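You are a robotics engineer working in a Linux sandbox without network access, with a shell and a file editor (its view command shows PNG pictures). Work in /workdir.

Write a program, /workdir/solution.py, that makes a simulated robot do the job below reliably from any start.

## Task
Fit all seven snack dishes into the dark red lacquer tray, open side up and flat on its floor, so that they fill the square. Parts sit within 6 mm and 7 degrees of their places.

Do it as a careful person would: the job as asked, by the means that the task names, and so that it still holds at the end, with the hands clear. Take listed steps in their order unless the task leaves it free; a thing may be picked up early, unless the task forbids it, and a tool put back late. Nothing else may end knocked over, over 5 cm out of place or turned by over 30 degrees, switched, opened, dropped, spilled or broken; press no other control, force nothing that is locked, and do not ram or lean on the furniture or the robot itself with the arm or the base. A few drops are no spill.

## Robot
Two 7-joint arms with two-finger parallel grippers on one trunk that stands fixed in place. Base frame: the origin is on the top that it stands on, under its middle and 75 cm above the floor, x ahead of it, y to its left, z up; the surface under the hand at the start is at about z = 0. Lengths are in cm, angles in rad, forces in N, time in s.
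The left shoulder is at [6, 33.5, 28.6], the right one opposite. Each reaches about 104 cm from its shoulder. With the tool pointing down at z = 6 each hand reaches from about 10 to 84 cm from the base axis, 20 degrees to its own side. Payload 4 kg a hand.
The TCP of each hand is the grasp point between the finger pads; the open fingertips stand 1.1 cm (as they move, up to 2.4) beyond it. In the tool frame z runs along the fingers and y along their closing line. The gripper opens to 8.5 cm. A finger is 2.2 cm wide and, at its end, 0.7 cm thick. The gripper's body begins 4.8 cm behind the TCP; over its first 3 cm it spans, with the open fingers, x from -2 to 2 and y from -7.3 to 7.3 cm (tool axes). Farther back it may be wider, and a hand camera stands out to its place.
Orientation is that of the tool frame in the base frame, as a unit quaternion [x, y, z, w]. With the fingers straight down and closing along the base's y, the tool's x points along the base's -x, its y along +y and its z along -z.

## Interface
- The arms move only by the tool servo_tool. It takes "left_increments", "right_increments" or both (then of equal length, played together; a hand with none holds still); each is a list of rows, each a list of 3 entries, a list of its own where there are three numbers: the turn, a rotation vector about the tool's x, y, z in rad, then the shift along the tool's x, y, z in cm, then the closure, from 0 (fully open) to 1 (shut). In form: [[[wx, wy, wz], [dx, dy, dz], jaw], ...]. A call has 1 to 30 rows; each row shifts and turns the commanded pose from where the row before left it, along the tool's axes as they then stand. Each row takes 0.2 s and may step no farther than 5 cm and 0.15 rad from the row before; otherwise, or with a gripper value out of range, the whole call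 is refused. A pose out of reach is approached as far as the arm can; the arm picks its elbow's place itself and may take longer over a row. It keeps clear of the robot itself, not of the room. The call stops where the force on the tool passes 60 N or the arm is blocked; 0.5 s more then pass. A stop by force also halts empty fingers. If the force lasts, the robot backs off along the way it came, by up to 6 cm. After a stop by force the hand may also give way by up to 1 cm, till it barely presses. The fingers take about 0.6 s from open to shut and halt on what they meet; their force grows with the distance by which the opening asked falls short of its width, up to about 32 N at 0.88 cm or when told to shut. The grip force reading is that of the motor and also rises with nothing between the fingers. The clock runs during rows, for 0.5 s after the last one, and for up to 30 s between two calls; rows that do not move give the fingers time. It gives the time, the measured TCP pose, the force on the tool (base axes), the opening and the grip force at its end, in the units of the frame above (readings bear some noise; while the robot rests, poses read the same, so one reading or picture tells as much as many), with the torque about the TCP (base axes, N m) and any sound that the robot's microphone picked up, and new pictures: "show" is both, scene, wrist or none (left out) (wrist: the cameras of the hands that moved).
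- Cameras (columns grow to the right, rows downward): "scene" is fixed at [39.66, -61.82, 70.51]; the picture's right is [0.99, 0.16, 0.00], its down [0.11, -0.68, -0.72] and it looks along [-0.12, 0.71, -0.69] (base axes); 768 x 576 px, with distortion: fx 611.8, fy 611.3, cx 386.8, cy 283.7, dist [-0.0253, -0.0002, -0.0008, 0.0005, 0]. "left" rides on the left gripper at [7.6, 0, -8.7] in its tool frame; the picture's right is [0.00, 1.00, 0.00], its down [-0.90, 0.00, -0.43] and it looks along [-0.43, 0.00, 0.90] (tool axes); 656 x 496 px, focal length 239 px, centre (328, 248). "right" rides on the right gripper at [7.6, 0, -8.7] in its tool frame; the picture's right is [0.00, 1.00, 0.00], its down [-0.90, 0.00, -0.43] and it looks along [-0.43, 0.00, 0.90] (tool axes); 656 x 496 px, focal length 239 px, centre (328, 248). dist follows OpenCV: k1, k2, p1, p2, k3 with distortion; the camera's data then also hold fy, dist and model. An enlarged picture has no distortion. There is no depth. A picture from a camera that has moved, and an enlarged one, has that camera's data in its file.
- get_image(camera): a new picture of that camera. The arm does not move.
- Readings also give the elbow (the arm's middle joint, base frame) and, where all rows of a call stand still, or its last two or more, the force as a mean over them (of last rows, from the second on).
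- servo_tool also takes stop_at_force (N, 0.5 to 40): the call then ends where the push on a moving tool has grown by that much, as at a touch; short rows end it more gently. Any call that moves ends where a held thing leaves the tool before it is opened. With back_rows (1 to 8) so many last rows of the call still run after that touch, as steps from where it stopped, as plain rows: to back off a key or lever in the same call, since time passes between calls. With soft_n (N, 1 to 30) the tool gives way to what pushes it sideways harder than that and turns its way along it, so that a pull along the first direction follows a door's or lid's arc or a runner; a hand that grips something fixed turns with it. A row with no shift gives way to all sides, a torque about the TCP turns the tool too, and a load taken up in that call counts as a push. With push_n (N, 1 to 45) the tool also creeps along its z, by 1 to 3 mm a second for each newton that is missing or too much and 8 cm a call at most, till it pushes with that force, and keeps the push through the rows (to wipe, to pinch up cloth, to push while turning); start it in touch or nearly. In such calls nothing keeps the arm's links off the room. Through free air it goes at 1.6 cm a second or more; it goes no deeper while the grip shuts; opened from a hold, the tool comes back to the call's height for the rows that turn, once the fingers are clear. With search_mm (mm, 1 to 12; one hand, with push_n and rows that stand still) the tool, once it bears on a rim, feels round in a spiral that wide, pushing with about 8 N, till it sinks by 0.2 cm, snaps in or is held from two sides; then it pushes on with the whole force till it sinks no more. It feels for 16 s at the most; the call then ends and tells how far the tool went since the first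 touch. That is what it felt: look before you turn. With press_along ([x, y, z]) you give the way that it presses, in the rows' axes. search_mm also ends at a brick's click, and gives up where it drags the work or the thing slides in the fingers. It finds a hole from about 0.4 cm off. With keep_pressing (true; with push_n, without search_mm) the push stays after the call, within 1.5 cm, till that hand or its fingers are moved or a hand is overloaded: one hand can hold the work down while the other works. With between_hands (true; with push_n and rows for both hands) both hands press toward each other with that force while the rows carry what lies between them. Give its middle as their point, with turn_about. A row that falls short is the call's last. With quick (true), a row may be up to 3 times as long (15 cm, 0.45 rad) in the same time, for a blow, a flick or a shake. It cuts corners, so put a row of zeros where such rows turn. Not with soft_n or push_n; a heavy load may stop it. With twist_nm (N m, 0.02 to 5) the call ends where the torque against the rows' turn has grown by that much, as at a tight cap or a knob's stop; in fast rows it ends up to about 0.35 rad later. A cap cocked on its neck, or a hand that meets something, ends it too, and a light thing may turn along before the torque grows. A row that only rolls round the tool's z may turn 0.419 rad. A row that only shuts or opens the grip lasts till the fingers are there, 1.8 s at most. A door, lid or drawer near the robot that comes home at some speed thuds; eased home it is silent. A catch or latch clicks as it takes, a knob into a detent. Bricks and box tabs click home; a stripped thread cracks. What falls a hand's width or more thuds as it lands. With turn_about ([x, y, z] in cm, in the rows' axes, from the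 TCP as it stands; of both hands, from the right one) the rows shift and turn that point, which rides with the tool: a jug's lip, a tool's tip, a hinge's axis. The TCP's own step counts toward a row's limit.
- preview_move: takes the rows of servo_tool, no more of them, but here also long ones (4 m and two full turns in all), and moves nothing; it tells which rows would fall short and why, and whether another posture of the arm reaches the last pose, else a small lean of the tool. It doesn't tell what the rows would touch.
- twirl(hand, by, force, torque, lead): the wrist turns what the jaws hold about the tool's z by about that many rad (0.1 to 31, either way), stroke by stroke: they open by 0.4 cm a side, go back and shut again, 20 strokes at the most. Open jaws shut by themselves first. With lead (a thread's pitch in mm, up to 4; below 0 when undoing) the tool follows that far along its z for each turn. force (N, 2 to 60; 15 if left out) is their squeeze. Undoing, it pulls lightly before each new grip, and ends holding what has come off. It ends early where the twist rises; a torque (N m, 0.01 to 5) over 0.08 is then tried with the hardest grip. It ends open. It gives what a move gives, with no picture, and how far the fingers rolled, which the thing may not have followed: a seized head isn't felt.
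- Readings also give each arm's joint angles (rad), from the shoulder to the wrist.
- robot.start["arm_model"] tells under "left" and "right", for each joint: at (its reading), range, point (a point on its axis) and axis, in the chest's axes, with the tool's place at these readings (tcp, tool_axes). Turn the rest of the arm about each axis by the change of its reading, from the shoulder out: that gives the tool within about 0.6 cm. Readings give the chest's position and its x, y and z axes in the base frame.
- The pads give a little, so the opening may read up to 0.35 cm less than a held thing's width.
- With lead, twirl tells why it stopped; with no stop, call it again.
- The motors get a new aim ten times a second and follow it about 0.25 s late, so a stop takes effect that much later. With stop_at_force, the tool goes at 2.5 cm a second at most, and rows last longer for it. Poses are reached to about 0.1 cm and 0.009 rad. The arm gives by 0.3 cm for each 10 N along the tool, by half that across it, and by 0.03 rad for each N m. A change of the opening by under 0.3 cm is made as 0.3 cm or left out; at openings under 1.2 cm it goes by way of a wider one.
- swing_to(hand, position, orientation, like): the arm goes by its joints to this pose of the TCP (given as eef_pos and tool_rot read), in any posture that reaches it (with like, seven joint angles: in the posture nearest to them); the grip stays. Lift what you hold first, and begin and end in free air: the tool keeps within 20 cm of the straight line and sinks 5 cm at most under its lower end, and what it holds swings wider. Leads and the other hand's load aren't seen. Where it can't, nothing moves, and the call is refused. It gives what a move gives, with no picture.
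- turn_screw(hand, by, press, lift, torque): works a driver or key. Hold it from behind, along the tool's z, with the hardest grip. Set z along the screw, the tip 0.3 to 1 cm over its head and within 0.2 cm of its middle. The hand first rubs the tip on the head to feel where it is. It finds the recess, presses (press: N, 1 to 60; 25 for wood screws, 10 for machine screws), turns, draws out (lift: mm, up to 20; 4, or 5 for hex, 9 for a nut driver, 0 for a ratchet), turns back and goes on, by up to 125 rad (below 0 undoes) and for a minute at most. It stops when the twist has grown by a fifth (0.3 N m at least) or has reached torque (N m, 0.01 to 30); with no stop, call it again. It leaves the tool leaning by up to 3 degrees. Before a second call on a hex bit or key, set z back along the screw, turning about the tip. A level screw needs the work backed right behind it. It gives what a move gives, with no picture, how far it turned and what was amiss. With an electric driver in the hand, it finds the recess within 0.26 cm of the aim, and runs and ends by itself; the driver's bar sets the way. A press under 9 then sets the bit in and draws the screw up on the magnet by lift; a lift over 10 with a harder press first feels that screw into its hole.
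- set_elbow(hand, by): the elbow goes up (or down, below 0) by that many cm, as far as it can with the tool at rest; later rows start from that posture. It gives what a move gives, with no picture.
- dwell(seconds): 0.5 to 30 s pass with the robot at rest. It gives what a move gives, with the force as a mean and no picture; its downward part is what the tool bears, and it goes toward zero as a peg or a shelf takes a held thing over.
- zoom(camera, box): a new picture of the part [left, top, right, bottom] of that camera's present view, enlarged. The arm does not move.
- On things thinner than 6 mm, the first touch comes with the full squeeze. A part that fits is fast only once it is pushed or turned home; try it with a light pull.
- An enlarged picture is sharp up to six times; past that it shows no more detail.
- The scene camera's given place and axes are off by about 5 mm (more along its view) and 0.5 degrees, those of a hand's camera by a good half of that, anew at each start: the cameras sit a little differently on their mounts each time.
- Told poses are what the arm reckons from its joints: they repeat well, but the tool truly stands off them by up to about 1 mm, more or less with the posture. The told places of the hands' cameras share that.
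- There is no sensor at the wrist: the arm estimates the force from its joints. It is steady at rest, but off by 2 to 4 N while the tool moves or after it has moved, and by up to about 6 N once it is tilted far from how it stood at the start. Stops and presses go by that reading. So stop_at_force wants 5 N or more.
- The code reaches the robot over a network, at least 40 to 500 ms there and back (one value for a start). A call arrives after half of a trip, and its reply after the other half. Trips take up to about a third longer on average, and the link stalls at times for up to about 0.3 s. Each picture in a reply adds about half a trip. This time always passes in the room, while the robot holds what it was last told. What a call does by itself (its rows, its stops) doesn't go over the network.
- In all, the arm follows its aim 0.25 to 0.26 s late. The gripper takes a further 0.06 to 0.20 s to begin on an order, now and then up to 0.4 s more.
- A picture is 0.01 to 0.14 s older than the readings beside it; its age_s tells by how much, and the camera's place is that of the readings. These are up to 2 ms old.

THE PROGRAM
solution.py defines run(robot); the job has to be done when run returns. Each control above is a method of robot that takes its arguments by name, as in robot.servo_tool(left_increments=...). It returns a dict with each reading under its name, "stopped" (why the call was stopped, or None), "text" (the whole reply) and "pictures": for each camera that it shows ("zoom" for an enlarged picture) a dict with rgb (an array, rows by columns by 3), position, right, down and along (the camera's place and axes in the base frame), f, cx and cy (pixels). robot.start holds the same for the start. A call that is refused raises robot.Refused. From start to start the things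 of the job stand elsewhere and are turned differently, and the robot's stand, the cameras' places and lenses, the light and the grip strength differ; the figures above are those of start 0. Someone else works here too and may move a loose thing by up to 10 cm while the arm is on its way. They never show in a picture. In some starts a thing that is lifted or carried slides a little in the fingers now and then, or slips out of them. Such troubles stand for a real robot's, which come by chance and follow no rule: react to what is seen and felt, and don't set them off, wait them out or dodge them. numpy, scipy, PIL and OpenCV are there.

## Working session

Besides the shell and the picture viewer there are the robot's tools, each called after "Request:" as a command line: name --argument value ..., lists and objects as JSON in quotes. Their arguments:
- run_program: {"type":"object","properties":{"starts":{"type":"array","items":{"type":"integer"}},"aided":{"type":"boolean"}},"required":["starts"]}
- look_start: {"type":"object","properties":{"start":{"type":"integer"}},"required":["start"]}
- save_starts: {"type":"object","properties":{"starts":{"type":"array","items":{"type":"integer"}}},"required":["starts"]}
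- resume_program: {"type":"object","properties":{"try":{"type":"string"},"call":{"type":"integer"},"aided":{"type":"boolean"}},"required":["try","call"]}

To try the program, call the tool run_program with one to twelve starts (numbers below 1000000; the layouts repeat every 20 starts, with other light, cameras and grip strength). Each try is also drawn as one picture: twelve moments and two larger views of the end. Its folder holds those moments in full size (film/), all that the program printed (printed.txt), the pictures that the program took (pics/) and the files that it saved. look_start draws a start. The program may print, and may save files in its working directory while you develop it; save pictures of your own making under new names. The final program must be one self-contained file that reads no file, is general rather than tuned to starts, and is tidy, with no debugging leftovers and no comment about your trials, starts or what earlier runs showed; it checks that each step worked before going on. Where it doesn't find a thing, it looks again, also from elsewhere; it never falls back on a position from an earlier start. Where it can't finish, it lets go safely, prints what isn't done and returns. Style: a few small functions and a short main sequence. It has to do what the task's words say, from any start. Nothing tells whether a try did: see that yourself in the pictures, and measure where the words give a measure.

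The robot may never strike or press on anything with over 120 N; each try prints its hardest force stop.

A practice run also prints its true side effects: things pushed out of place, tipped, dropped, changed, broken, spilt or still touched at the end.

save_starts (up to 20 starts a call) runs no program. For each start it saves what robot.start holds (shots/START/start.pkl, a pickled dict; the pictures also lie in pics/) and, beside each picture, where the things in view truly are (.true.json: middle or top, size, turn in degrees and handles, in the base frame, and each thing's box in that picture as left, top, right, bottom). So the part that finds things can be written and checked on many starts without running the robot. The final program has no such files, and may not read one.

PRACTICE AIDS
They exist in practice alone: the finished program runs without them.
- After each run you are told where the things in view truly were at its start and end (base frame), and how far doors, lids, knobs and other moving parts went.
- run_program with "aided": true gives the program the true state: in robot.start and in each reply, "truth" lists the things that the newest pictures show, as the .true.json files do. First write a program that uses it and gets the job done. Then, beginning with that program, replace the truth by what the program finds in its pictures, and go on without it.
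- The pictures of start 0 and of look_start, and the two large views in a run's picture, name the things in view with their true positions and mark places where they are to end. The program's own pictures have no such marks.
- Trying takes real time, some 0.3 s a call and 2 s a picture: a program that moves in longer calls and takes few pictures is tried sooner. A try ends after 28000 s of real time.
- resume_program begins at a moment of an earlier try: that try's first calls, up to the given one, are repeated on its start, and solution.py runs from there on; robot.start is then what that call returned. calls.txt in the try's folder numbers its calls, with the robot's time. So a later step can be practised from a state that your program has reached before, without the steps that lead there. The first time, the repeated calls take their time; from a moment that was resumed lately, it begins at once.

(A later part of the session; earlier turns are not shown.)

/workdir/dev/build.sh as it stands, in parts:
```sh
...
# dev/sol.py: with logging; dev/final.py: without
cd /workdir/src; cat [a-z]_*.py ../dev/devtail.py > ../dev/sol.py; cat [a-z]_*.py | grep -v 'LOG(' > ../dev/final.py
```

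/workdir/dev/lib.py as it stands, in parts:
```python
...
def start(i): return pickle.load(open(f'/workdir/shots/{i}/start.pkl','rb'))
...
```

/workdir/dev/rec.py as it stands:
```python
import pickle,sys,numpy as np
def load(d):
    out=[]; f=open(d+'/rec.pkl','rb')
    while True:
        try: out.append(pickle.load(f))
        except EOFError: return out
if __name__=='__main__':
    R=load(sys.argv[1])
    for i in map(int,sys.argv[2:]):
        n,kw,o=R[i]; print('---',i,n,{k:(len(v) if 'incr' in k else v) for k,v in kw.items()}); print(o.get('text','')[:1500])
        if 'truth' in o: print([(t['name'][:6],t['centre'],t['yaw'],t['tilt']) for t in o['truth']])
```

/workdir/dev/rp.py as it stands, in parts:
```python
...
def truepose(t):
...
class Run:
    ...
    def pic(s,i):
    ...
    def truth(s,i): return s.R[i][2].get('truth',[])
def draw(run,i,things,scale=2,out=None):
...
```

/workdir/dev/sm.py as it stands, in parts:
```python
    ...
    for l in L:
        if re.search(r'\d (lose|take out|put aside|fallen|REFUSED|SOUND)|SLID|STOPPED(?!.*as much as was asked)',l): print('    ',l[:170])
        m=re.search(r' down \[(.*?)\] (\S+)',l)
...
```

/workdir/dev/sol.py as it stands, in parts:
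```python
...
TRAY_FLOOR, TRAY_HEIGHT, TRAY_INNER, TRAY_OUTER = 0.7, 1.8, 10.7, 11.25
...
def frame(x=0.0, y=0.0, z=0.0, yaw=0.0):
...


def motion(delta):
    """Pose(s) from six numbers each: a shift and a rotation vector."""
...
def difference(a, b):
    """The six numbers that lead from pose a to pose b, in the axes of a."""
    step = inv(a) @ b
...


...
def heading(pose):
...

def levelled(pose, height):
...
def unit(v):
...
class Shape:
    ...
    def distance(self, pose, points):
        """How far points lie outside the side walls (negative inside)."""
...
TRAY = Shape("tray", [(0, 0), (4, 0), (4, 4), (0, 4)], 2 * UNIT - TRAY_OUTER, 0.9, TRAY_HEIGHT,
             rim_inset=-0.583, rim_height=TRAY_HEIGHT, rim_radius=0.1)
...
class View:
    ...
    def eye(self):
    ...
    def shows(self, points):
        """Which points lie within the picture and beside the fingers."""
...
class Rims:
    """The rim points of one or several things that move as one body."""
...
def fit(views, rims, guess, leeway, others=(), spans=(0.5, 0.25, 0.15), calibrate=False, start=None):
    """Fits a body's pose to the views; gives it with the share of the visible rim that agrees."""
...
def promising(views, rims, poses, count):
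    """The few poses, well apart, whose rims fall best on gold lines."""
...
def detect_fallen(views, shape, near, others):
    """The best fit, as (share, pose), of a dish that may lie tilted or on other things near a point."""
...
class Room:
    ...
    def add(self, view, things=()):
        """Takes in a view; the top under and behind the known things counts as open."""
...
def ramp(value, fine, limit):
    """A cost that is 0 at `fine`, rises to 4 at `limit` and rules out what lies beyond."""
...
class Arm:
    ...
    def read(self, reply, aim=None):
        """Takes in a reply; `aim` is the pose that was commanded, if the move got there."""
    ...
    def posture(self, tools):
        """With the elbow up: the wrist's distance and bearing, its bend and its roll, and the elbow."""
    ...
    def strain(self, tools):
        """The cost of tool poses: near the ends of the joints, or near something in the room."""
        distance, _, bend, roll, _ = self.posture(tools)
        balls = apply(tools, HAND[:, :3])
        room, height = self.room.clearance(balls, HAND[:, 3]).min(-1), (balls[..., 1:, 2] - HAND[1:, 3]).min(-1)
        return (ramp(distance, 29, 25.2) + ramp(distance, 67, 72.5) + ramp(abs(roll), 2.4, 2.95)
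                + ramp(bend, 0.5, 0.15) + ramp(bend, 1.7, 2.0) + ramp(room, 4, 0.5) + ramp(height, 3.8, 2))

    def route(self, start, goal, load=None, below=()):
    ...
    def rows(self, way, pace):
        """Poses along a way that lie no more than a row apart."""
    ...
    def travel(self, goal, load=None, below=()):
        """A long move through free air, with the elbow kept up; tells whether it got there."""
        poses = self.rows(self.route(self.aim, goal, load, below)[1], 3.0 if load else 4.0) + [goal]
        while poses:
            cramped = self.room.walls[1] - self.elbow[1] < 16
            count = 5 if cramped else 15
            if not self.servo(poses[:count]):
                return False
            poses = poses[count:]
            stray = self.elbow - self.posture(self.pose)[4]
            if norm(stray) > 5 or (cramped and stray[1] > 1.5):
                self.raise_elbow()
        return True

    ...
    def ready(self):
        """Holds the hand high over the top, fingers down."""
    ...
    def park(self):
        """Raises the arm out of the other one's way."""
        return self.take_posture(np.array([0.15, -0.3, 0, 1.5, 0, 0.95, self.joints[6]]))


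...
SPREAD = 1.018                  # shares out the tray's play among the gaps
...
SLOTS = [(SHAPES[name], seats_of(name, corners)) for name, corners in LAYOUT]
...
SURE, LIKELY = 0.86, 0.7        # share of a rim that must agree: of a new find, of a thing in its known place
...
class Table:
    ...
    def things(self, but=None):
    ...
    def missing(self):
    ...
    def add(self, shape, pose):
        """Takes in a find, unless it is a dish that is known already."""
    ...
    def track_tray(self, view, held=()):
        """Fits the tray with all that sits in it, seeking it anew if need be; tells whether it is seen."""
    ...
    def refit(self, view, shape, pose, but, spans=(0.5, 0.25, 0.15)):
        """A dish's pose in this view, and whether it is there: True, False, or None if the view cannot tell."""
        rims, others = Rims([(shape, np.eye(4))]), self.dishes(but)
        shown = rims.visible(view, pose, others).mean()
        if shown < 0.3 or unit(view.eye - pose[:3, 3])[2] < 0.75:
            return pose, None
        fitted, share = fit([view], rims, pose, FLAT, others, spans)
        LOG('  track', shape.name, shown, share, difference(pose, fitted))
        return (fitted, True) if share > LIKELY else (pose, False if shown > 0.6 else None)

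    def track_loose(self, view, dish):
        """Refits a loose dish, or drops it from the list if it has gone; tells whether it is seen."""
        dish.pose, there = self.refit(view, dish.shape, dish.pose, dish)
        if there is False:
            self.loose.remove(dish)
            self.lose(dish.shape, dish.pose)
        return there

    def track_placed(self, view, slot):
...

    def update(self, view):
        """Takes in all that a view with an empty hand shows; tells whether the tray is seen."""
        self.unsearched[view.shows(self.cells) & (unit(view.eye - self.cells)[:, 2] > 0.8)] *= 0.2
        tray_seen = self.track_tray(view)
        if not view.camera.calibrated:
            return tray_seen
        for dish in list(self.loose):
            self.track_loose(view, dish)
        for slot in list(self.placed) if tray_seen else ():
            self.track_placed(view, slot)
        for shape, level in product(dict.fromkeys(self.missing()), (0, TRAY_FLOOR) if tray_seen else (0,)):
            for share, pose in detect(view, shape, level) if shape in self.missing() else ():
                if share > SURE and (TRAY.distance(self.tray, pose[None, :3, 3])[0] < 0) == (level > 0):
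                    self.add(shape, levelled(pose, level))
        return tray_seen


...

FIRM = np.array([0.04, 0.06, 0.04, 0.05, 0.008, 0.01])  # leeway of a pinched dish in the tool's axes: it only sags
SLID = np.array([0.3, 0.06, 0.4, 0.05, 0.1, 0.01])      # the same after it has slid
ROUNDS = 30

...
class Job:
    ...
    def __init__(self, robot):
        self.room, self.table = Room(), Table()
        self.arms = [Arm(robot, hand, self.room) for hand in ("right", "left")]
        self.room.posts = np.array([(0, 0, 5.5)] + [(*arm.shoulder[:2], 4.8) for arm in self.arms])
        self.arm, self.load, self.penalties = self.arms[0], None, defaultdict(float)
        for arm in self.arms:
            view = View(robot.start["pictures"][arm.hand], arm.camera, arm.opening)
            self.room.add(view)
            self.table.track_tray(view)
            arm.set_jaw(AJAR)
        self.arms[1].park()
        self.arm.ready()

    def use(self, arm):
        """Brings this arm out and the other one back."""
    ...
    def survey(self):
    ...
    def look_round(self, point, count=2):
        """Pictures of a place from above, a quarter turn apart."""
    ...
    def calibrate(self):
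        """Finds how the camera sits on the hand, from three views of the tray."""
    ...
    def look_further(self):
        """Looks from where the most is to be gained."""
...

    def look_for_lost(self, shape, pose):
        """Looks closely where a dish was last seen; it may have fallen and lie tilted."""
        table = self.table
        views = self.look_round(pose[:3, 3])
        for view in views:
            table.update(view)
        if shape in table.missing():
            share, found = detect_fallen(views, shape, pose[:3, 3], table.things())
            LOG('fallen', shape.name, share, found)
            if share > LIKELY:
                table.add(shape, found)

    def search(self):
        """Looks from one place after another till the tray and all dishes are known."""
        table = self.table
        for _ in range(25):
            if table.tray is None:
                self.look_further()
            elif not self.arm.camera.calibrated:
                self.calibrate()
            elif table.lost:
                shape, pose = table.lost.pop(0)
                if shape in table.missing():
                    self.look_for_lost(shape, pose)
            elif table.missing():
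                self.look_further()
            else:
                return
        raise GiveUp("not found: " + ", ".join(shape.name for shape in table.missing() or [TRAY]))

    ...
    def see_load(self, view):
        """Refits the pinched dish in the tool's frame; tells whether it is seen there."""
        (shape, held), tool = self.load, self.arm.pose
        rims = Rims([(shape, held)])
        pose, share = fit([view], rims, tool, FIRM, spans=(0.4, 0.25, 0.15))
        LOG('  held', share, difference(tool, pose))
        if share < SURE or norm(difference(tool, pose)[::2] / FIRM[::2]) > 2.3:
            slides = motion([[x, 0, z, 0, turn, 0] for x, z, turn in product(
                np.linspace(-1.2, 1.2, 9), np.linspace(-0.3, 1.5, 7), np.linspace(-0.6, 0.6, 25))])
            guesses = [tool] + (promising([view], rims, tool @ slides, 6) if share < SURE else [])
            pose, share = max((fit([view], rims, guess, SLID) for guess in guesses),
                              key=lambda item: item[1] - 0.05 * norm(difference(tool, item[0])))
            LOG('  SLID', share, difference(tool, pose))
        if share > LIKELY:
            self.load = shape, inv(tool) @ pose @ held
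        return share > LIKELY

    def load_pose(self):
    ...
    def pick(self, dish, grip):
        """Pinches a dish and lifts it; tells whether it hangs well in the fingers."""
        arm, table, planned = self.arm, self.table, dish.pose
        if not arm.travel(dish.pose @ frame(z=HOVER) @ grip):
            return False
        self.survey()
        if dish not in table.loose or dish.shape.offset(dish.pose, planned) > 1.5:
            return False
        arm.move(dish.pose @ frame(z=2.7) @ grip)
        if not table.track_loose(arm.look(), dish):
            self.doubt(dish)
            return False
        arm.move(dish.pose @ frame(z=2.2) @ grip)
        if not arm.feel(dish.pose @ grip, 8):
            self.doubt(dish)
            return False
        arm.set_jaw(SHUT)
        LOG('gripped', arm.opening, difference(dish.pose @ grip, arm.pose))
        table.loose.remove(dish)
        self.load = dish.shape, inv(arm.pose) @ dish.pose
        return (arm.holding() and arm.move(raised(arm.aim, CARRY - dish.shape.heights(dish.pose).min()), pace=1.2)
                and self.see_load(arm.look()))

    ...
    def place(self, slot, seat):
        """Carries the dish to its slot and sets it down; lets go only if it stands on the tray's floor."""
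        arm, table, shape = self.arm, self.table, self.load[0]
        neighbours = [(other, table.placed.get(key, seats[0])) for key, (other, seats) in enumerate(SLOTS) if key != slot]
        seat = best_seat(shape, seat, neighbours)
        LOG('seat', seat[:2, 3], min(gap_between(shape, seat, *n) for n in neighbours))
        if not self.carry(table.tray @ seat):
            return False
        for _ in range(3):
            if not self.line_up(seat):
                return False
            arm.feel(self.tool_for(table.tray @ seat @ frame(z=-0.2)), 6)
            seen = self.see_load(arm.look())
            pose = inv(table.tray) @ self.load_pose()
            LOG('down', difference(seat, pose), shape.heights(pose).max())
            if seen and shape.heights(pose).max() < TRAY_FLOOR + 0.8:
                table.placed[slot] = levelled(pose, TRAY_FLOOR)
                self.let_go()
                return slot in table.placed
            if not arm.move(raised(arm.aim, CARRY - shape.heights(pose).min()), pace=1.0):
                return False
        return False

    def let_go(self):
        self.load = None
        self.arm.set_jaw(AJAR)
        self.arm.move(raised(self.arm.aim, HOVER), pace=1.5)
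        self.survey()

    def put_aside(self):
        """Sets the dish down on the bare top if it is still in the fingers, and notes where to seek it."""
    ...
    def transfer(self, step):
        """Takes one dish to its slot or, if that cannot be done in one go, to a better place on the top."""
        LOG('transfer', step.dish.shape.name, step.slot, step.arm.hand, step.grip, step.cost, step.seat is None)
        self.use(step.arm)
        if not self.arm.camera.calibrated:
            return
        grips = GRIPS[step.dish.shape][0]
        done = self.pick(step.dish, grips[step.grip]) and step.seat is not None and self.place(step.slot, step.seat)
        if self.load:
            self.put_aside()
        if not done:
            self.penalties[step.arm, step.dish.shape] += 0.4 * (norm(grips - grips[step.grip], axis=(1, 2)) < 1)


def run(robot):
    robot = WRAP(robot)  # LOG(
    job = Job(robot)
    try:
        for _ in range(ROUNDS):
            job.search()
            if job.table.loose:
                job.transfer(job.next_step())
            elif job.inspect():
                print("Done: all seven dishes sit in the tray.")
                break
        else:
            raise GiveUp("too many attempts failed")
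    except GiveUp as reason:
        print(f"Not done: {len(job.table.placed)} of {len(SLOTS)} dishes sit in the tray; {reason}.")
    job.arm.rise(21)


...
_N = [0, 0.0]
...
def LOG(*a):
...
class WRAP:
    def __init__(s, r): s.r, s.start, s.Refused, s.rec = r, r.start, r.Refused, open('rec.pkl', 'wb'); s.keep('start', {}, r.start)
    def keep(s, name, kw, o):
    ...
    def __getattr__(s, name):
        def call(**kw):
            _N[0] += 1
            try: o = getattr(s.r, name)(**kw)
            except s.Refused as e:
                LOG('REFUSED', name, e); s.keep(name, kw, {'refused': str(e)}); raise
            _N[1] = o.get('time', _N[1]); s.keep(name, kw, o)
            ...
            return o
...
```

```bash
cd /workdir/src; python3 - <<'E'
def sub(p,*pairs):
    s=open(p).read()
    for a,b in pairs:
        assert s.count(a)==1,(p,a,s.count(a))
        s=s.replace(a,b)
    open(p,'w').write(s)
sub('e_arm.py',
('''        distance, _, bend, roll, _ = self.posture(tools)
''','''        distance, _, bend, roll, elbow = self.posture(tools)
'''),
('''ramp(room, 4, 0.5) + ramp(height, 3.8, 2))''','''ramp(room, 4, 0.5) + ramp(height, 3.8, 2)
                + ramp(self.room.walls[1] - elbow[..., 1], 10, 7.8))'''),
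('''            cramped = self.room.walls[1] - self.elbow[1] < 16
            count = 5 if cramped else 15
''','''            space = self.room.walls[1] - self.elbow[1]
            count = int(np.clip(space - 9, 3, 15))
'''),
('''            if norm(stray) > 5 or (cramped and stray[1] > 1.5):''','''            if norm(stray) > 5 or stray[1] > max(0.8, 0.5 * (self.room.walls[1] - self.elbow[1] - 9)):'''),
('''        """Raises the arm out of the other one's way."""
''','''        """Raises the arm out of the other one's way."""
        self.ready()
'''))
sub('g_table.py',
('''        if shown < 0.3 or unit(view.eye - pose[:3, 3])[2] < 0.75:''','''        if shown < 0.3 or norm(view.eye[:2] - pose[:2, 3]) > max(0.88 * view.eye[2], 18):'''),
('''        if there is False:
            del self.placed[slot]
''','''        if there is False and not self.missing():   # a missing dish may lie on top of this one
            del self.placed[slot]
'''),
('''    def update(self, view):
        """Takes in all that a view with an empty hand shows; tells whether the tray is seen."""
        self.unsearched[view.shows(self.cells) & (unit(view.eye - self.cells)[:, 2] > 0.8)] *= 0.2
        tray_seen = self.track_tray(view)
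        if not view.camera.calibrated:
            return tray_seen
        for dish in list(self.loose):
            self.track_loose(view, dish)
        for slot in list(self.placed) if tray_seen else ():
            self.track_placed(view, slot)
        for shape, level in product(dict.fromkeys(self.missing()), (0, TRAY_FLOOR) if tray_seen else (0,)):
            for share, pose in detect(view, shape, level) if shape in self.missing() else ():
                if share > SURE and (TRAY.distance(self.tray, pose[None, :3, 3])[0] < 0) == (level > 0):
                    self.add(shape, levelled(pose, level))
        return tray_seen
''','''    def find(self, view, levels=(0, TRAY_FLOOR)):
        """Seeks the missing dishes, standing on the top or in the tray."""
        for shape, level in product(dict.fromkeys(self.missing()), levels):
            for share, pose in detect(view, shape, level) if shape in self.missing() else ():
                if share > SURE and (TRAY.distance(self.tray, pose[None, :3, 3])[0] < 0) == (level > 0):
                    self.add(shape, levelled(pose, level))

    def update(self, view):
        """Takes in all that a view with an empty hand shows; tells whether the tray is seen."""
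        self.unsearched[view.shows(self.cells) & (unit(view.eye - self.cells)[:, 2] > 0.8)] *= 0.2
        tray_seen = self.track_tray(view)
        if view.camera.calibrated:
            for dish in list(self.loose):
                self.track_loose(view, dish)
            for slot in list(self.placed) if tray_seen else ():
                self.track_placed(view, slot)
            self.find(view, (0, TRAY_FLOOR) if tray_seen else (0,))
        return tray_seen
'''))
sub('h_job.py',
('''FIRM = np.array([0.04, 0.06, 0.04, 0.05, 0.008, 0.01])  # leeway of a pinched dish in the tool's axes: it only sags
SLID = np.array([0.3, 0.06, 0.4, 0.05, 0.1, 0.01])      # the same after it has slid
''','''PINCH = frame(z=1.5)                                    # the middle of the pinch in the tool's frame
PINCHED = np.array([0.1, 0.08, 0.5, 0.1, 0.04, 0.015])  # leeway of a dish about it: it may sag and slide down
SLIDES = motion([[0, 0, down, sag, swing, 0] for down, sag, swing in product(
    np.linspace(0, 1.6, 9), np.linspace(-0.3, 0.3, 7), np.linspace(-0.4, 0.4, 9))])
'''),
('''        self.arm, self.load, self.penalties = self.arms[0], None, defaultdict(float)
''','''        self.arm, self.load, self.gripped, self.penalties = self.arms[0], None, None, defaultdict(float)
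'''),
('''    def look_for_lost(self, shape, pose):
        """Looks closely where a dish was last seen; it may have fallen and lie tilted."""
        table = self.table
        views = self.look_round(pose[:3, 3])
        for view in views:
            table.update(view)
        if shape in table.missing():
            share, found = detect_fallen(views, shape, pose[:3, 3], table.things())
            LOG('fallen', shape.name, share, found)
            if share > LIKELY:
                table.add(shape, found)
''','''    def look_for_lost(self, shape, pose, count):
        """Looks closely where a dish was last seen; it may have fallen and lie tilted."""
        table = self.table
        views = self.look_round(pose[:3, 3], count)
        for view in views:
            table.track_tray(view)
            table.find(view)
        if shape in table.missing():
            share, found = detect_fallen(views, shape, pose[:3, 3], table.things())
            LOG('fallen', shape.name, share, found)
            if share > SURE:
                table.add(shape, found)
        for view in views:
            table.update(view)
'''),
('''        """Looks from one place after another till the tray and all dishes are known."""
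        table = self.table
        for _ in range(25):
            if table.tray is None:
                self.look_further()
            elif not self.arm.camera.calibrated:
                self.calibrate()
            elif table.lost:
                shape, pose = table.lost.pop(0)
                if shape in table.missing():
                    self.look_for_lost(shape, pose)
            elif table.missing():
                self.look_further()
            else:
                return
''','''        """Looks from one place after another till all dishes are known, or one that may cover others."""
        table = self.table
        for turn in range(25):
            table.lost = [(shape, pose) for shape, pose in table.lost if shape in table.missing()]
            if table.tray is None:
                self.look_further()
            elif not self.arm.camera.calibrated:
                self.calibrate()
            elif not table.missing() or any(map(table.in_the_way, table.loose)):
                return
            elif table.lost and turn % 4 == 0:
                self.look_for_lost(*table.lost[-1 - turn // 4 % len(table.lost)], 3 if turn else 2)
            else:
                self.look_further()
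'''),
('''        (shape, held), tool = self.load, self.arm.pose
        rims = Rims([(shape, held)])
        pose, share = fit([view], rims, tool, FIRM, spans=(0.4, 0.25, 0.15))
        LOG('  held', share, difference(tool, pose))
        if share < SURE or norm(difference(tool, pose)[::2] / FIRM[::2]) > 2.3:
            slides = motion([[x, 0, z, 0, turn, 0] for x, z, turn in product(
                np.linspace(-1.2, 1.2, 9), np.linspace(-0.3, 1.5, 7), np.linspace(-0.6, 0.6, 25))])
            guesses = [tool] + (promising([view], rims, tool @ slides, 6) if share < SURE else [])
            pose, share = max((fit([view], rims, guess, SLID) for guess in guesses),
                              key=lambda item: item[1] - 0.05 * norm(difference(tool, item[0])))
            LOG('  SLID', share, difference(tool, pose))
        if share > LIKELY:
            self.load = shape, inv(tool) @ pose @ held
        return share > LIKELY
''','''        shape, pinch, gripped = self.load[0], self.arm.pose @ PINCH, inv(PINCH) @ self.gripped
        rims, last = Rims([(shape, gripped)]), self.load_pose() @ inv(gripped)
        fits = [fit([view], rims, pinch, PINCHED, start=start) for start in [last, *promising([view], rims, pinch @ SLIDES, 3)]]
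        pose, share = max(fits, key=lambda item: item[1] - 0.03 * norm(difference(last, item[0])))
        LOG('  held', share, difference(pinch, pose), 'SLID' * int(norm(difference(last, pose)[:3]) > 0.3 or share < 0.7))
        if share > 0.6:
            self.load = shape, inv(self.arm.pose) @ pose @ gripped
        return share > 0.6
'''),
('''        self.load = dish.shape, inv(arm.pose) @ dish.pose
''','''        self.gripped = inv(arm.pose) @ dish.pose
        self.load = dish.shape, self.gripped
'''),
('''TRAY_FLOOR + 0.8:
                table.placed[slot] = levelled(pose, TRAY_FLOOR)
                self.let_go()
''','''TRAY_FLOOR + 1.2:
                table.placed[slot] = levelled(pose, TRAY_FLOOR)
                self.let_go()
                self.survey()
'''),
('''pace=1.5)
        self.survey()
''','''pace=1.5)
'''),
('''            self.penalties[step.arm, step.dish.shape] += 0.4 * (norm(grips - grips[step.grip], axis=(1, 2)) < 1)
''','''            key = step.arm, step.dish.shape
            self.penalties[key] += (0.4 + self.penalties[key]) * (norm(grips - grips[step.grip], axis=(1, 2)) < 1)
'''),
('''    except GiveUp as reason:
''','''    except (GiveUp, robot.Refused) as reason:
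        if job.load:
            job.put_aside()
'''))
sub('../dev/devtail.py',
('''            _N[0] += 1
''','''            if DROP and name == 'servo_tool' and 'stop_at_force' not in kw:
                key = [k for k in kw if 'incr' in k][0]; rows = kw[key]; h = key.split('_')[0]
                if rows[-1][2] == 1 and s.held == h and sum(norm(r[1]) for r in rows) > .5 and s.rng.random() < DROP:
                    n = s.rng.integers(1, len(rows) + 1); Z = [0, 0, 0]
                    s.held = None
                    LOG('DROP injected after row', n, len(rows))
                    raw(**{key: rows[:n] + [[Z, Z, .8]] * 4})
                    o = dict(raw(**{key: [[Z, Z, 1.0]]})); o['stopped'] = 'dropped'
                    s.held = None
                    return o
                o = raw(**kw); s.held = h if rows[-1][2] == 1 and .18 < o[h + '_opening'] < .7 else None
                return o
            return raw(**kw)
        def raw(**kw):
            _N[0] += 1
'''),
('''s.keep('start', {}, r.start)''','''s.keep('start', {}, r.start); s.held = None; s.rng = np.random.default_rng(int(abs(r.start['left_eef_pos'][0] * 100 + r.start['pictures']['left']['rgb'][:9].sum())))'''),
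('''_F = []''','''DROP = 0.0
_F = []'''))
sub('../dev/sm.py',("REFUSED|SOUND)","REFUSED|SOUND|DROP)"))
E
cd ../dev; cat > use.sh <<'E'
#!/bin/bash
# use.sh [drop probability]: dev build as solution.py
cd /workdir/dev; ./build.sh; sed "s/^DROP = 0.0/DROP = ${1:-0.0}/" sol.py > ../solution.py; python3 -c "import sol"
E
chmod +x use.sh; ./use.sh; python3 -m pyflakes final.py 2>&1 | head
```

```text
python3.13: No module named pyflakes
```

Request:
run_program --starts '[0,17,3,6]' --aided true

```text
start 0: the program ran to its end; ended at 312 s after 228 calls; force stops 0; side effects: none; picture: runs/009_start0/film.png
truly, at the start (base frame, cm): lacquer tray middle [29.1, -4.3, 0.9], turned -88.0 degrees; large triangular dish middle [40.6, 15.1, 1.4], turned 9.0 degrees; large triangular dish middle [47.3, 34.0, 1.4], turned 155.0 degrees; small triangular dish middle [11.4, -15.5, 1.4], turned -21.0 degrees; square dish middle [31.8, -23.3, 1.4], turned 134.0 degrees; small triangular dish middle [57.3, -14.0, 1.4], turned -105.0 degrees; slanted dish middle [60.2, 7.1, 1.4], turned 106.0 degrees; medium triangular dish middle [47.1, -8.8, 1.4], turned -85.0 degrees; red hot pot middle [35.7, -40.5, 3.2], turned 0.0 degrees
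truly, at the end (base frame, cm): lacquer tray middle [29.1, -4.3, 0.9], turned -88.0 degrees; large triangular dish middle [23.6, -4.7, 2.1], turned -88.0 degrees; large triangular dish middle [29.2, -9.9, 2.1], turned 2.0 degrees; small triangular dish middle [37.4, -9.2, 2.1], turned 93.0 degrees; square dish middle [34.4, -4.1, 2.1], turned -133.0 degrees; small triangular dish middle [28.9, -1.4, 2.1], turned -178.0 degrees; slanted dish middle [26.1, 3.6, 2.1], turned 2.0 degrees; medium triangular dish middle [36.6, 3.8, 2.1], turned -43.0 degrees; red hot pot middle [35.7, -40.5, 3.2], turned 0.0 degrees
Done: all seven dishes sit in the tray.

start 17: the program ran to its end; ended at 334 s after 210 calls; force stops 0; side effects: none; picture: runs/009_start17/film.png
truly, at the start (base frame, cm): lacquer tray middle [27.4, 26.5, 0.9], turned -92.0 degrees; large triangular dish middle [18.5, 52.1, 1.4], turned -4.0 degrees; large triangular dish middle [39.9, 60.7, 1.4], turned -12.0 degrees; small triangular dish middle [13.4, 5.4, 1.4], turned 157.0 degrees; square dish middle [33.3, 7.4, 1.4], turned -45.0 degrees; small triangular dish middle [47.2, 7.2, 1.4], turned -17.0 degrees; slanted dish middle [55.2, 43.4, 1.4], turned 11.0 degrees; medium triangular dish middle [54.8, 30.9, 1.4], turned -108.0 degrees; red hot pot middle [35.7, -10.5, 3.2], turned 0.0 degrees
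truly, at the end (base frame, cm): lacquer tray middle [27.4, 26.5, 0.9], turned -92.0 degrees; large triangular dish middle [22.1, 26.7, 2.1], turned -92.0 degrees; large triangular dish middle [27.7, 32.0, 2.1], turned 178.0 degrees; small triangular dish middle [30.2, 26.6, 2.1], turned 88.0 degrees; square dish middle [27.4, 21.3, 2.1], turned -137.0 degrees; small triangular dish middle [22.0, 18.8, 2.1], turned -1.0 degrees; slanted dish middle [35.4, 28.8, 2.1], turned -91.0 degrees; medium triangular dish middle [34.9, 18.4, 2.1], turned -136.0 degrees; red hot pot middle [35.7, -10.5, 3.2], turned 0.0 degrees
Done: all seven dishes sit in the tray.

start 3: the program ran to its end; ended at 393 s after 269 calls; force stops 0; side effects: none; picture: runs/009_start3/film.png
truly, at the start (base frame, cm): lacquer tray middle [34.3, -3.9, 0.9], turned -85.0 degrees; large triangular dish middle [22.6, 22.5, 1.4], turned 64.0 degrees; large triangular dish middle [48.8, 26.5, 1.4], turned -15.0 degrees; small triangular dish middle [10.7, -12.9, 1.4], turned -103.0 degrees; square dish middle [32.5, -23.5, 1.4], turned -63.0 degrees; small triangular dish middle [55.6, 1.4, 1.4], turned -115.0 degrees; slanted dish middle [40.9, 13.4, 1.4], turned -177.0 degrees; medium triangular dish middle [57.1, -17.8, 1.4], turned 35.0 degrees; red hot pot middle [35.7, -40.5, 3.2], turned 0.0 degrees
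truly, at the end (base frame, cm): lacquer tray middle [34.3, -3.9, 0.9], turned -85.0 degrees; large triangular dish middle [34.9, -9.6, 2.1], turned 5.0 degrees; large triangular dish middle [28.8, -4.8, 2.1], turned -85.0 degrees; small triangular dish middle [34.0, -1.3, 2.1], turned -174.0 degrees; square dish middle [39.5, -3.6, 2.1], turned -40.0 degrees; small triangular dish middle [42.9, -8.6, 2.1], turned 96.0 degrees; slanted dish middle [30.7, 3.4, 2.1], turned -174.0 degrees; medium triangular dish middle [41.5, 4.3, 2.1], turned -40.0 degrees; red hot pot middle [35.7, -40.5, 3.2], turned 0.0 degrees
Done: all seven dishes sit in the tray.

start 6: the program ran to its end; ended at 284 s after 223 calls; force stops 0; side effects: none; picture: runs/009_start6/film.png
truly, at the start (base frame, cm): lacquer tray middle [33.3, 0.9, 0.9], turned -85.0 degrees; large triangular dish middle [27.6, 23.3, 1.4], turned -13.0 degrees; large triangular dish middle [57.2, 23.7, 1.4], turned -107.0 degrees; small triangular dish middle [22.9, -18.5, 1.4], turned 44.0 degrees; square dish middle [37.7, -19.0, 1.4], turned -97.0 degrees; small triangular dish middle [51.6, -17.8, 1.4], turned 21.0 degrees; slanted dish middle [64.2, -6.0, 1.4], turned 93.0 degrees; medium triangular dish middle [51.9, -3.4, 1.4], turned 89.0 degrees; red hot pot middle [35.7, -35.5, 3.2], turned 0.0 degrees
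truly, at the end (base frame, cm): lacquer tray middle [33.3, 0.9, 0.9], turned -85.0 degrees; large triangular dish middle [32.7, 6.5, 2.1], turned -174.0 degrees; large triangular dish middle [27.8, 0.5, 2.1], turned -85.0 degrees; small triangular dish middle [36.1, 1.1, 2.1], turned 95.0 degrees; square dish middle [33.8, -4.3, 2.1], turned 51.0 degrees; small triangular dish middle [28.7, -7.6, 2.1], turned 5.0 degrees; slanted dish middle [41.0, 4.5, 2.1], turned 96.0 degrees; medium triangular dish middle [41.9, -5.9, 2.1], turned -129.0 degrees; red hot pot middle [35.7, -35.5, 3.2], turned 0.0 degrees
Done: all seven dishes sit in the tray.
```

```bash
cd /workdir/dev; python3 sm.py 009 2>&1 | cut -c1-170 | head -80
```

```text
== 009_start0 229 calls 227|310 n=7 maxerr 0.25cm 1.0deg z0.0 tilt0.0 Done: all seven dishes sit in the tray.
     33|52   held 1.000 [ 0.044 -0.04   0.567  0.032 -0.019  0.002] SLID
     49|70 STOPPED servo_tool stopped in row 5 (right hand): the held thing left the tool; the commanded pose is now the measured one
     50|71 lose slanted [60.147  7.031  4.553]
     62|88 lose slanted [57.66   6.869 -0.04 ]
     218|298 lose medium [35.928  2.988  0.912]
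== 009_start17 211 calls 209|331 n=7 maxerr 0.20cm 1.0deg z0.0 tilt0.0 Done: all seven dishes sit in the tray.
     3|3 REFUSED swing_to it found no way there; nothing moved
     37|68   held 0.000 [-0.014  0.    -0.177  0.064  0.009 -0.003] SLID
     38|69 put aside [60. 15.  0.] 2.356
     42|77   held 1.000 [ 0.037 -0.056  0.437  0.059 -0.021 -0.017] SLID
     43|81 lose large [59.861 14.715  0.32 ]
     195|309   held 1.000 [ 0.034 -0.09   0.264  0.059 -0.016 -0.004] SLID
== 009_start3 270 calls 268|391 n=7 maxerr 0.46cm 1.0deg z0.0 tilt0.0 Done: all seven dishes sit in the tray.
     132|180   held 0.000 [ 0.005 -0.001  0.022 -0.022 -0.016  0.001] SLID
     133|181 put aside [ 12. -18.   0.] -2.356
     139|194   held 0.000 [ 0.044 -0.02   0.026 -0.015 -0.028  0.003] SLID
     140|198 lose small [ 12.023 -18.106   0.027]
     155|218   held 0.000 [-0.012  0.006 -0.087 -0.007 -0.004 -0.   ] SLID
     156|219 put aside [ 12. -15.   0.] -1.571
     160|226 lose small [ 11.869 -14.943   0.064]
     168|238 lose small [ 11.863 -14.868  -0.014]
     181|259 lose small [12.087 -5.047 -0.018]
     193|280 lose small [12.017 -5.1   -0.031]
     204|298 lose small [12.04  -5.153 -0.035]
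== 009_start6 224 calls 222|282 n=7 maxerr 0.37cm 1.0deg z0.0 tilt0.0 Done: all seven dishes sit in the tray.
     88|114   held 0.000 [-0.029 -0.007 -0.257  0.01   0.     0.001] SLID
     89|115 put aside [ 51. -15.   0.] 3.142
     92|118   held 0.000 [-0.037 -0.009 -0.316  0.027  0.003  0.   ] SLID
     93|121 lose small [ 51.054 -14.846  -0.042]
     141|184   held 0.000 [-0.039 -0.016 -0.117  0.043 -0.     0.001] SLID
     142|185 put aside [ 51. -15.   0.] 3.142
     145|187   held 0.000 [-0.036 -0.014 -0.122  0.046 -0.002  0.001] SLID
     146|191 lose small [ 51.258 -15.157  -0.077]
```

```bash
cd /workdir/dev; python3 - <<'E'
from rp import *
ims=[]
for d,I in (('009_start3',(132,155,167,192)),('009_start6',(88,141)),('009_start17',(37,)),('009_start0',(61,))):
    r=Run(d)
    for i in I:
        while i not in r.file: i-=1
        im=r.pic(i)['rgb'][:,:,::-1][90:400,150:506].copy(); cv2.putText(im,d+' '+str(i),(5,15),0,.5,(0,255,255)); ims.append(im)
cv2.imwrite('m.png',np.vstack([np.hstack(ims[:4]),np.hstack(ims[4:])]))
E
grep -E '^(16[1-8]|19[0-3])\|' ../runs/009_start3/log.txt | cut -c1-150; grep -E '^(5[0-9]|6[0-2]|21[3-9])\|' ../runs/009_start0/log.txt | grep -v ' track [lsm][aqme][^a]'| cut -c1-150
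```

```text
166|234   tray 0.865 [-0.081  0.002 -0.     0.     0.001 -0.   ]
166|234   found small [ 11.862 -14.904   0.   ] -1.566 1.000
166|234   tray 0.895 [ 0.025  0.016 -0.028  0.001 -0.001  0.   ]
166|234   tray 0.858 [-0.026 -0.019  0.001  0.     0.001 -0.   ]
166|234   track small 1.000 1.000 [ 0.002 -0.001 -0.006 -0.    -0.    -0.   ]
166|234   tray 0.895 [ 0.026  0.02  -0.029  0.001 -0.001  0.   ]
166|234   track small 1.000 1.000 [-0.038  0.002 -0.008 -0.     0.    -0.002]
166|234 plan [(3.3)] [('small', 4, 'l', (1.9)), ('large', 1, 'l', (1.4))]
166|234 transfer small 4 left 25 1.905 False
168|238   tray 0.000 [-0.492  0.317 -0.008  0.     0.001  0.019]
168|238   tray detect []
168|238   track small 0.636 0.000 [ 0.  0.  0. -0. -0.  0.]
168|238 lose small [ 11.863 -14.868  -0.014]
191|278   tray 0.000 [ 0.147 -0.     0.     0.     0.    -0.009]
191|278   tray detect []
191|278   track small 1.000 0.829 [-0.15   0.038  0.003 -0.    -0.     0.024]
193|280   track small 0.636 0.000 [ 0.07   0.002 -0.001  0.     0.    -0.032]
193|280 lose small [12.017 -5.1   -0.031]
50|71 lose slanted [60.147  7.031  4.553]
56|79   tray 0.923 [-0.022  0.096 -0.002  0.002 -0.    -0.001]
56|79   found slanted [57.71   6.814  0.   ] 1.832 1.000
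56|79   tray 0.800 [-0.023  0.012  0.    -0.     0.     0.009]
56|79   tray 0.923 [ 0.026 -0.012 -0.001  0.002 -0.    -0.009]
56|79   track slanted 1.000 1.000 [-0.002 -0.003 -0.009 -0.    -0.     0.   ]
56|79   tray 0.800 [-0.023  0.012  0.    -0.     0.     0.009]
56|79   track small 1.000 1.000 [ 0.052 -0.029 -0.005 -0.    -0.    -0.005]
56|79   track slanted 1.000 1.000 [ 0.005  0.02  -0.021 -0.     0.     0.001]
56|79 plan [(6.6)] [('slanted', 6, 'r', (0.8)), ('small', 4, 'r', (0.7)), ('small', 3, 'l', (0.7)), ('square', 5, 'l', (1.1)), ('large', 0, 'l', (1.4)
56|79 transfer slanted 6 right 109 0.750 False
57|82 raise elbow [28.41 -5.6  51.31] [ 32.901 -11.96   52.722] [ 0.904  0.991  0.571  1.038 -0.503  1.239 -1.691] [ 0.675  0.991  0.     1.038 -0.   
59|84   tray 0.958 [-0.018  0.029  0.003 -0.    -0.001 -0.015]
59|84   track slanted 0.692 1.000 [ 0.064  0.017 -0.01  -0.     0.    -0.002]
61|86   track slanted 0.558 0.000 [ 0.  0.  0.  0. -0.  0.]
62|88 lose slanted [57.66   6.869 -0.04 ]
215|296 raise elbow [26.   23.41 64.41] [18.232 18.169 65.804] [ 0.476  0.562 -0.618  1.728  0.384  0.972  1.382] [ 0.899  0.562 -0.     1.728  0.    
218|298   tray 0.986 [ 0.103  0.029  0.074  0.002 -0.002 -0.004]
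218|298   track slanted 0.615 0.925 [0.003 0.059 0.007 0.001 0.    0.012]
218|298   track small 1.000 1.000 [ 0.011 -0.014  0.023  0.    -0.     0.008]
218|298   track small 0.606 1.000 [-0.013  0.054 -0.006 -0.    -0.     0.01 ]
218|298   tray 0.983 [-0.012 -0.004  0.04   0.003  0.001  0.001]
218|298   track slanted 1.000 0.950 [ 0.016  0.019  0.024  0.001 -0.    -0.01 ]
218|298   track small 1.000 1.000 [ 0.012  0.002  0.026  0.    -0.     0.003]
218|298   track small 1.000 1.000 [ 0.075 -0.04  -0.01  -0.     0.    -0.009]
218|298 inspect 2 1.000 [-0.05  -0.132  0.212 -0.039 -0.023 -0.021]
218|298 lose medium [35.928  2.988  0.912]
218|298 inspect 6 0.940 [0.002 0.022 0.07  0.02  0.007 0.004]
218|298 inspect 4 1.000 [ 0.006 -0.011  0.243  0.016 -0.007 -0.002]
218|298 inspect 3 1.000 [-0.045  0.065 -0.141  0.002  0.021  0.007]
218|298 inspect 5 1.000 [ 0.044 -0.015  0.081 -0.004 -0.024 -0.003]
218|298 inspect 0 1.000 [-0.014 -0.003  0.007 -0.001  0.009 -0.001]
218|298 inspect 1 0.992 [-0.002  0.005  0.109 -0.004  0.005 -0.001]
```

View /workdir/dev/m.png

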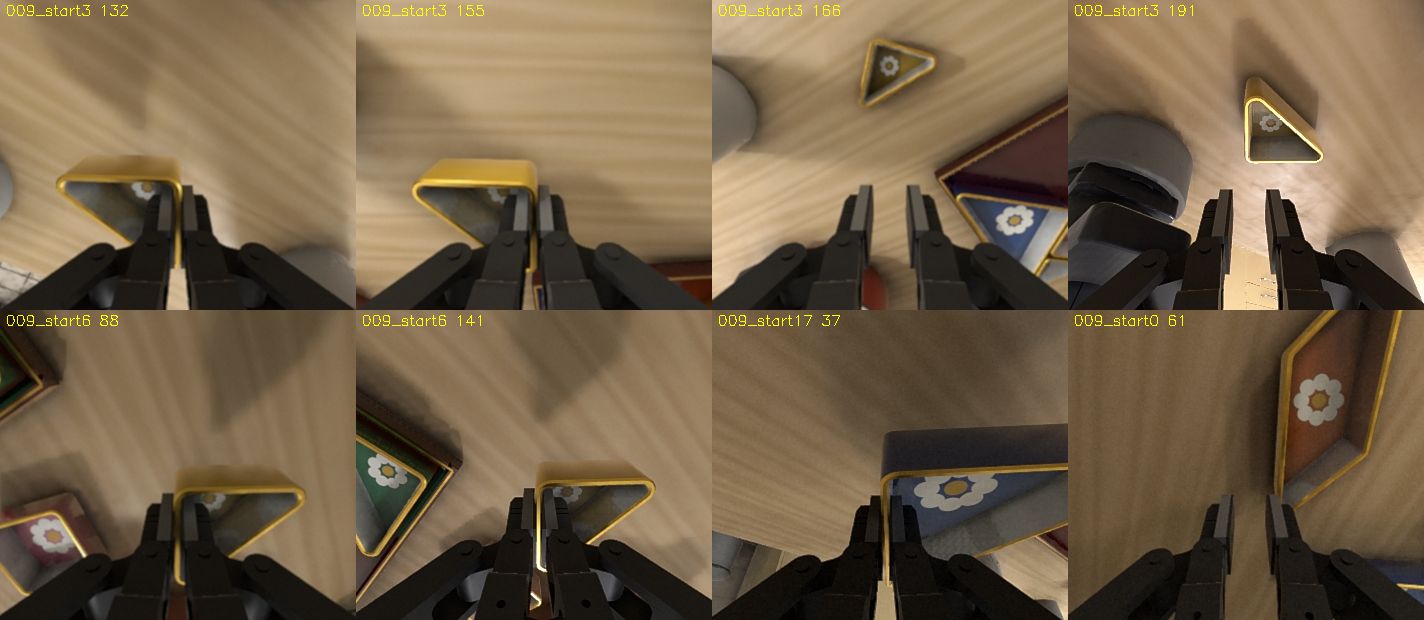

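```bash
cd /workdir/dev; python3 - <<'E'
from rp import *
from sm import *
np.set_printoptions(precision=2,suppress=True,linewidth=200)
r=Run('009_start3'); ims=[]
for i in (180,193,204):
    while i not in r.file: i-=1
    T=[truepose(t) for t in r.truth(i) if t['name'].startswith('small') and t['centre'][0]<15]
    im=draw(r,i,T,2)[150:700,400:900].copy(); cv2.putText(im,str(i),(5,15),0,.5,(0,255,255)); ims.append(im)
cv2.imwrite('m.png',np.hstack(ims))
T=r.truth(len(r.R)-2); P=[truepose(t) for t in T if 'dish' in t['name'] or 'tray' in t['name']]; tray=[p for s,p in P if s is TRAY][0]
for q in range(4):
    tr=tray@frame(yaw=q*np.pi/2); out=[]
    for s,p in P:
        if s is not TRAY: out.append((s.name,min([difference(tr@frame(*seat[:2,3]/SPREAD,.7,heading(seat)),p) for sh,seats in SLOTS if sh is s for seat in seats],key=norm)[[0,1,5]]))
    if max(norm(o[1]) for o in out)<1: print(out)
E
grep -E ' (seat|down|inspect|transfer) ' ../runs/009_start3/log.txt | cut -c1-150
```

```text
[('large', array([-0.36, -0.1 ,  0.  ])), ('large', array([-0.19, -0.42,  0.  ])), ('small', array([-0.08, -0.15,  0.02])), ('square', array([ 0.01, -0.15,  0.  ])), ('small', array([0.22, 0.19, 0.02])), ('slanted', array([0.35, 0.21, 0.02])), ('medium', array([ 0.2 , -0.14,  0.  ]))]
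12|22 transfer large 0 right 100 1.441 False
21|34 seat [-0.061 -7.04 ] 0.321
28|43 down [ 0.036 -0.077 -0.074  0.004  0.016 -0.002] 0.714
31|46 transfer medium 2 right 5 0.705 False
40|58 seat [7.049 7.053] 0.300
47|66 down [ 0.151 -0.041 -0.001 -0.009 -0.007 -0.003] 0.772
50|70 transfer small 3 left 20 0.705 False
62|91 transfer small 3 left 20 0.705 False
73|108 seat [ 8.816 -5.265] 0.261
82|123 down [ 0.141 -0.04  -0.048  0.001 -0.022  0.005] 0.739
85|126 transfer square 5 left 156 1.073 False
94|136 seat [5.286 0.016] 0.268
101|145 down [-0.054 -0.148 -0.041 -0.021 -0.012  0.001] 0.762
104|148 transfer slanted 6 left 109 0.750 False
113|158 seat [-2.737  7.927] 0.262
120|166 down [ 0.084  0.127  0.029 -0.014 -0.011 -0.003] 0.828
123|170 transfer small 4 left 25 0.705 False
146|206 transfer small 4 left 25 1.105 False
166|234 transfer small 4 left 25 1.905 False
172|243 transfer small 4 right 23 5.764 False
187|270 transfer small 4 right 23 5.891 False
198|288 transfer small 4 right 23 6.605 False
210|309 transfer small 4 right 27 8.037 False
219|319 seat [-0.011  3.421] 0.192
230|340 down [ 0.006  0.033 -0.033  0.011 -0.021  0.004] 0.762
233|343 transfer large 1 left 55 1.410 False
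251|369 seat [-7.126 -0.281] 0.188
259|379 down [-0.03   0.031  0.059  0.005  0.003 -0.001] 0.815
268|391 inspect 0 1.000 [-0.04  -0.02  -0.004 -0.004  0.023  0.   ]
268|391 inspect 2 1.000 [ 0.012 -0.053  0.051 -0.015 -0.004 -0.007]
268|391 inspect 3 1.000 [ 0.019  0.004 -0.063 -0.01  -0.011 -0.004]
268|391 inspect 5 0.981 [-0.048 -0.079  0.219 -0.021  0.006 -0.003]
268|391 inspect 6 0.929 [-0.001  0.039  0.009  0.013 -0.015  0.006]
268|391 inspect 4 0.976 [-0.019 -0.053  0.351 -0.006 -0.001 -0.008]
268|391 inspect 1 1.000 [-0.041  0.007  0.031 -0.009  0.024  0.001]
```

View /workdir/dev/m.png

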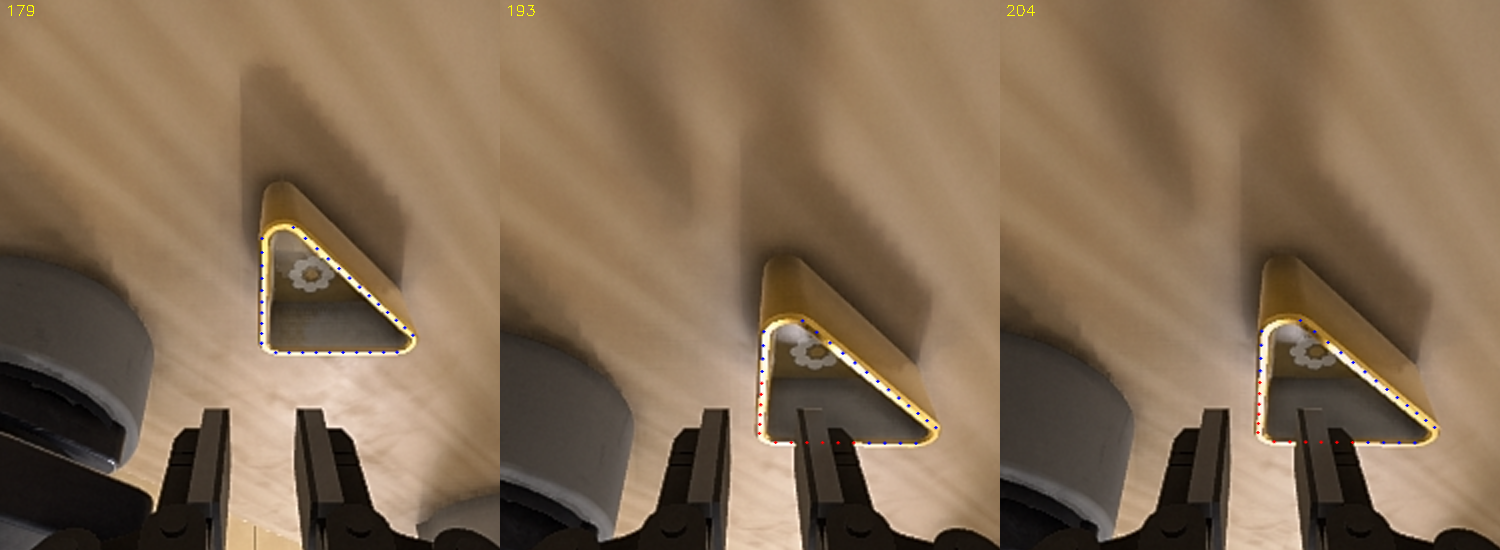

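```bash
cd /workdir/dev; python3 - <<'E'
from rp import *
np.set_printoptions(precision=2,suppress=True,linewidth=220)
r=Run('009_start3'); p=r.pic(193)['rgb']; v=r.view(193)
print(p[262,326:340].T); print(v.gold[262,326:340])
print(p[289:302,400].T); print(v.gold[289:302,400])
print(p[250:268,385].T); print(v.gold[250:268,385])
# saturation share per run
ims=[]
for d in sorted(os.listdir('../runs')):
    if d[:3] in('008','009'):
        r=Run(d); s={i:(r.pic(i)['rgb'][...,1]>240).mean() for i in list(r.file)[::2]}
        i=max(s,key=s.get); print(d,np.percentile(list(s.values()),[50,90,100])*100,i)
        ims.append(cv2.resize(r.pic(i)['rgb'][:400,:,::-1],None,fx=.55,fy=.55,interpolation=cv2.INTER_AREA))
cv2.imwrite('m.png',np.vstack([np.hstack(ims[:4]),np.hstack(ims[4:])]))
E
```

```text
[[197 200 172 132 255 255 255 255 183 129  85  71  72  71]
 [173 175 146 109 248 250 248 236 156 105  68  56  57  56]
 [155 154 120  80 223 230 216 180  98  66  43  33  33  32]]
[0.11 0.13 0.17 0.2  0.14 0.12 0.18 0.3  0.38 0.34 0.28 0.27 0.28 0.28]
[[ 80  83  86  91  99 103 123 129 255 221 186 192 194]
 [ 72  76  78  83  88  84  94 100 243 193 156 161 165]
 [ 65  68  69  73  75  60  57  57 200 154 125 136 140]]
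[0.07 0.07 0.08 0.09 0.12 0.22 0.32 0.32 0.24 0.22 0.2  0.17 0.16]
[[129 129 127 127 126 128 129 125 134 194 207 201 255 255 255 255 140  58]
 [ 96  97  94  94  92  93  93  87  92 150 164 165 238 250 248 245 125  44]
 [ 54  55  51  49  47  46  44  33  29  75  82  93 186 219 227 222 100  21]]
[0.41 0.42 0.43 0.45 0.46 0.48 0.51 0.58 0.62 0.62 0.6  0.49 0.32 0.2  0.14 0.14 0.19 0.25]
008_start0 [0.42 2.55 8.44] 19
008_start17 [0.19 0.72 1.27] 189
008_start2 [0.02 0.08 0.21] 85
008_start4 [0.08 0.83 4.52] 15
009_start0 [0.35 1.22 7.36] 20
009_start17 [0.03 0.35 0.77] 23
009_start3 [0.03 3.46 8.71] 184
009_start6 [0.01 0.19 0.76] 100
```

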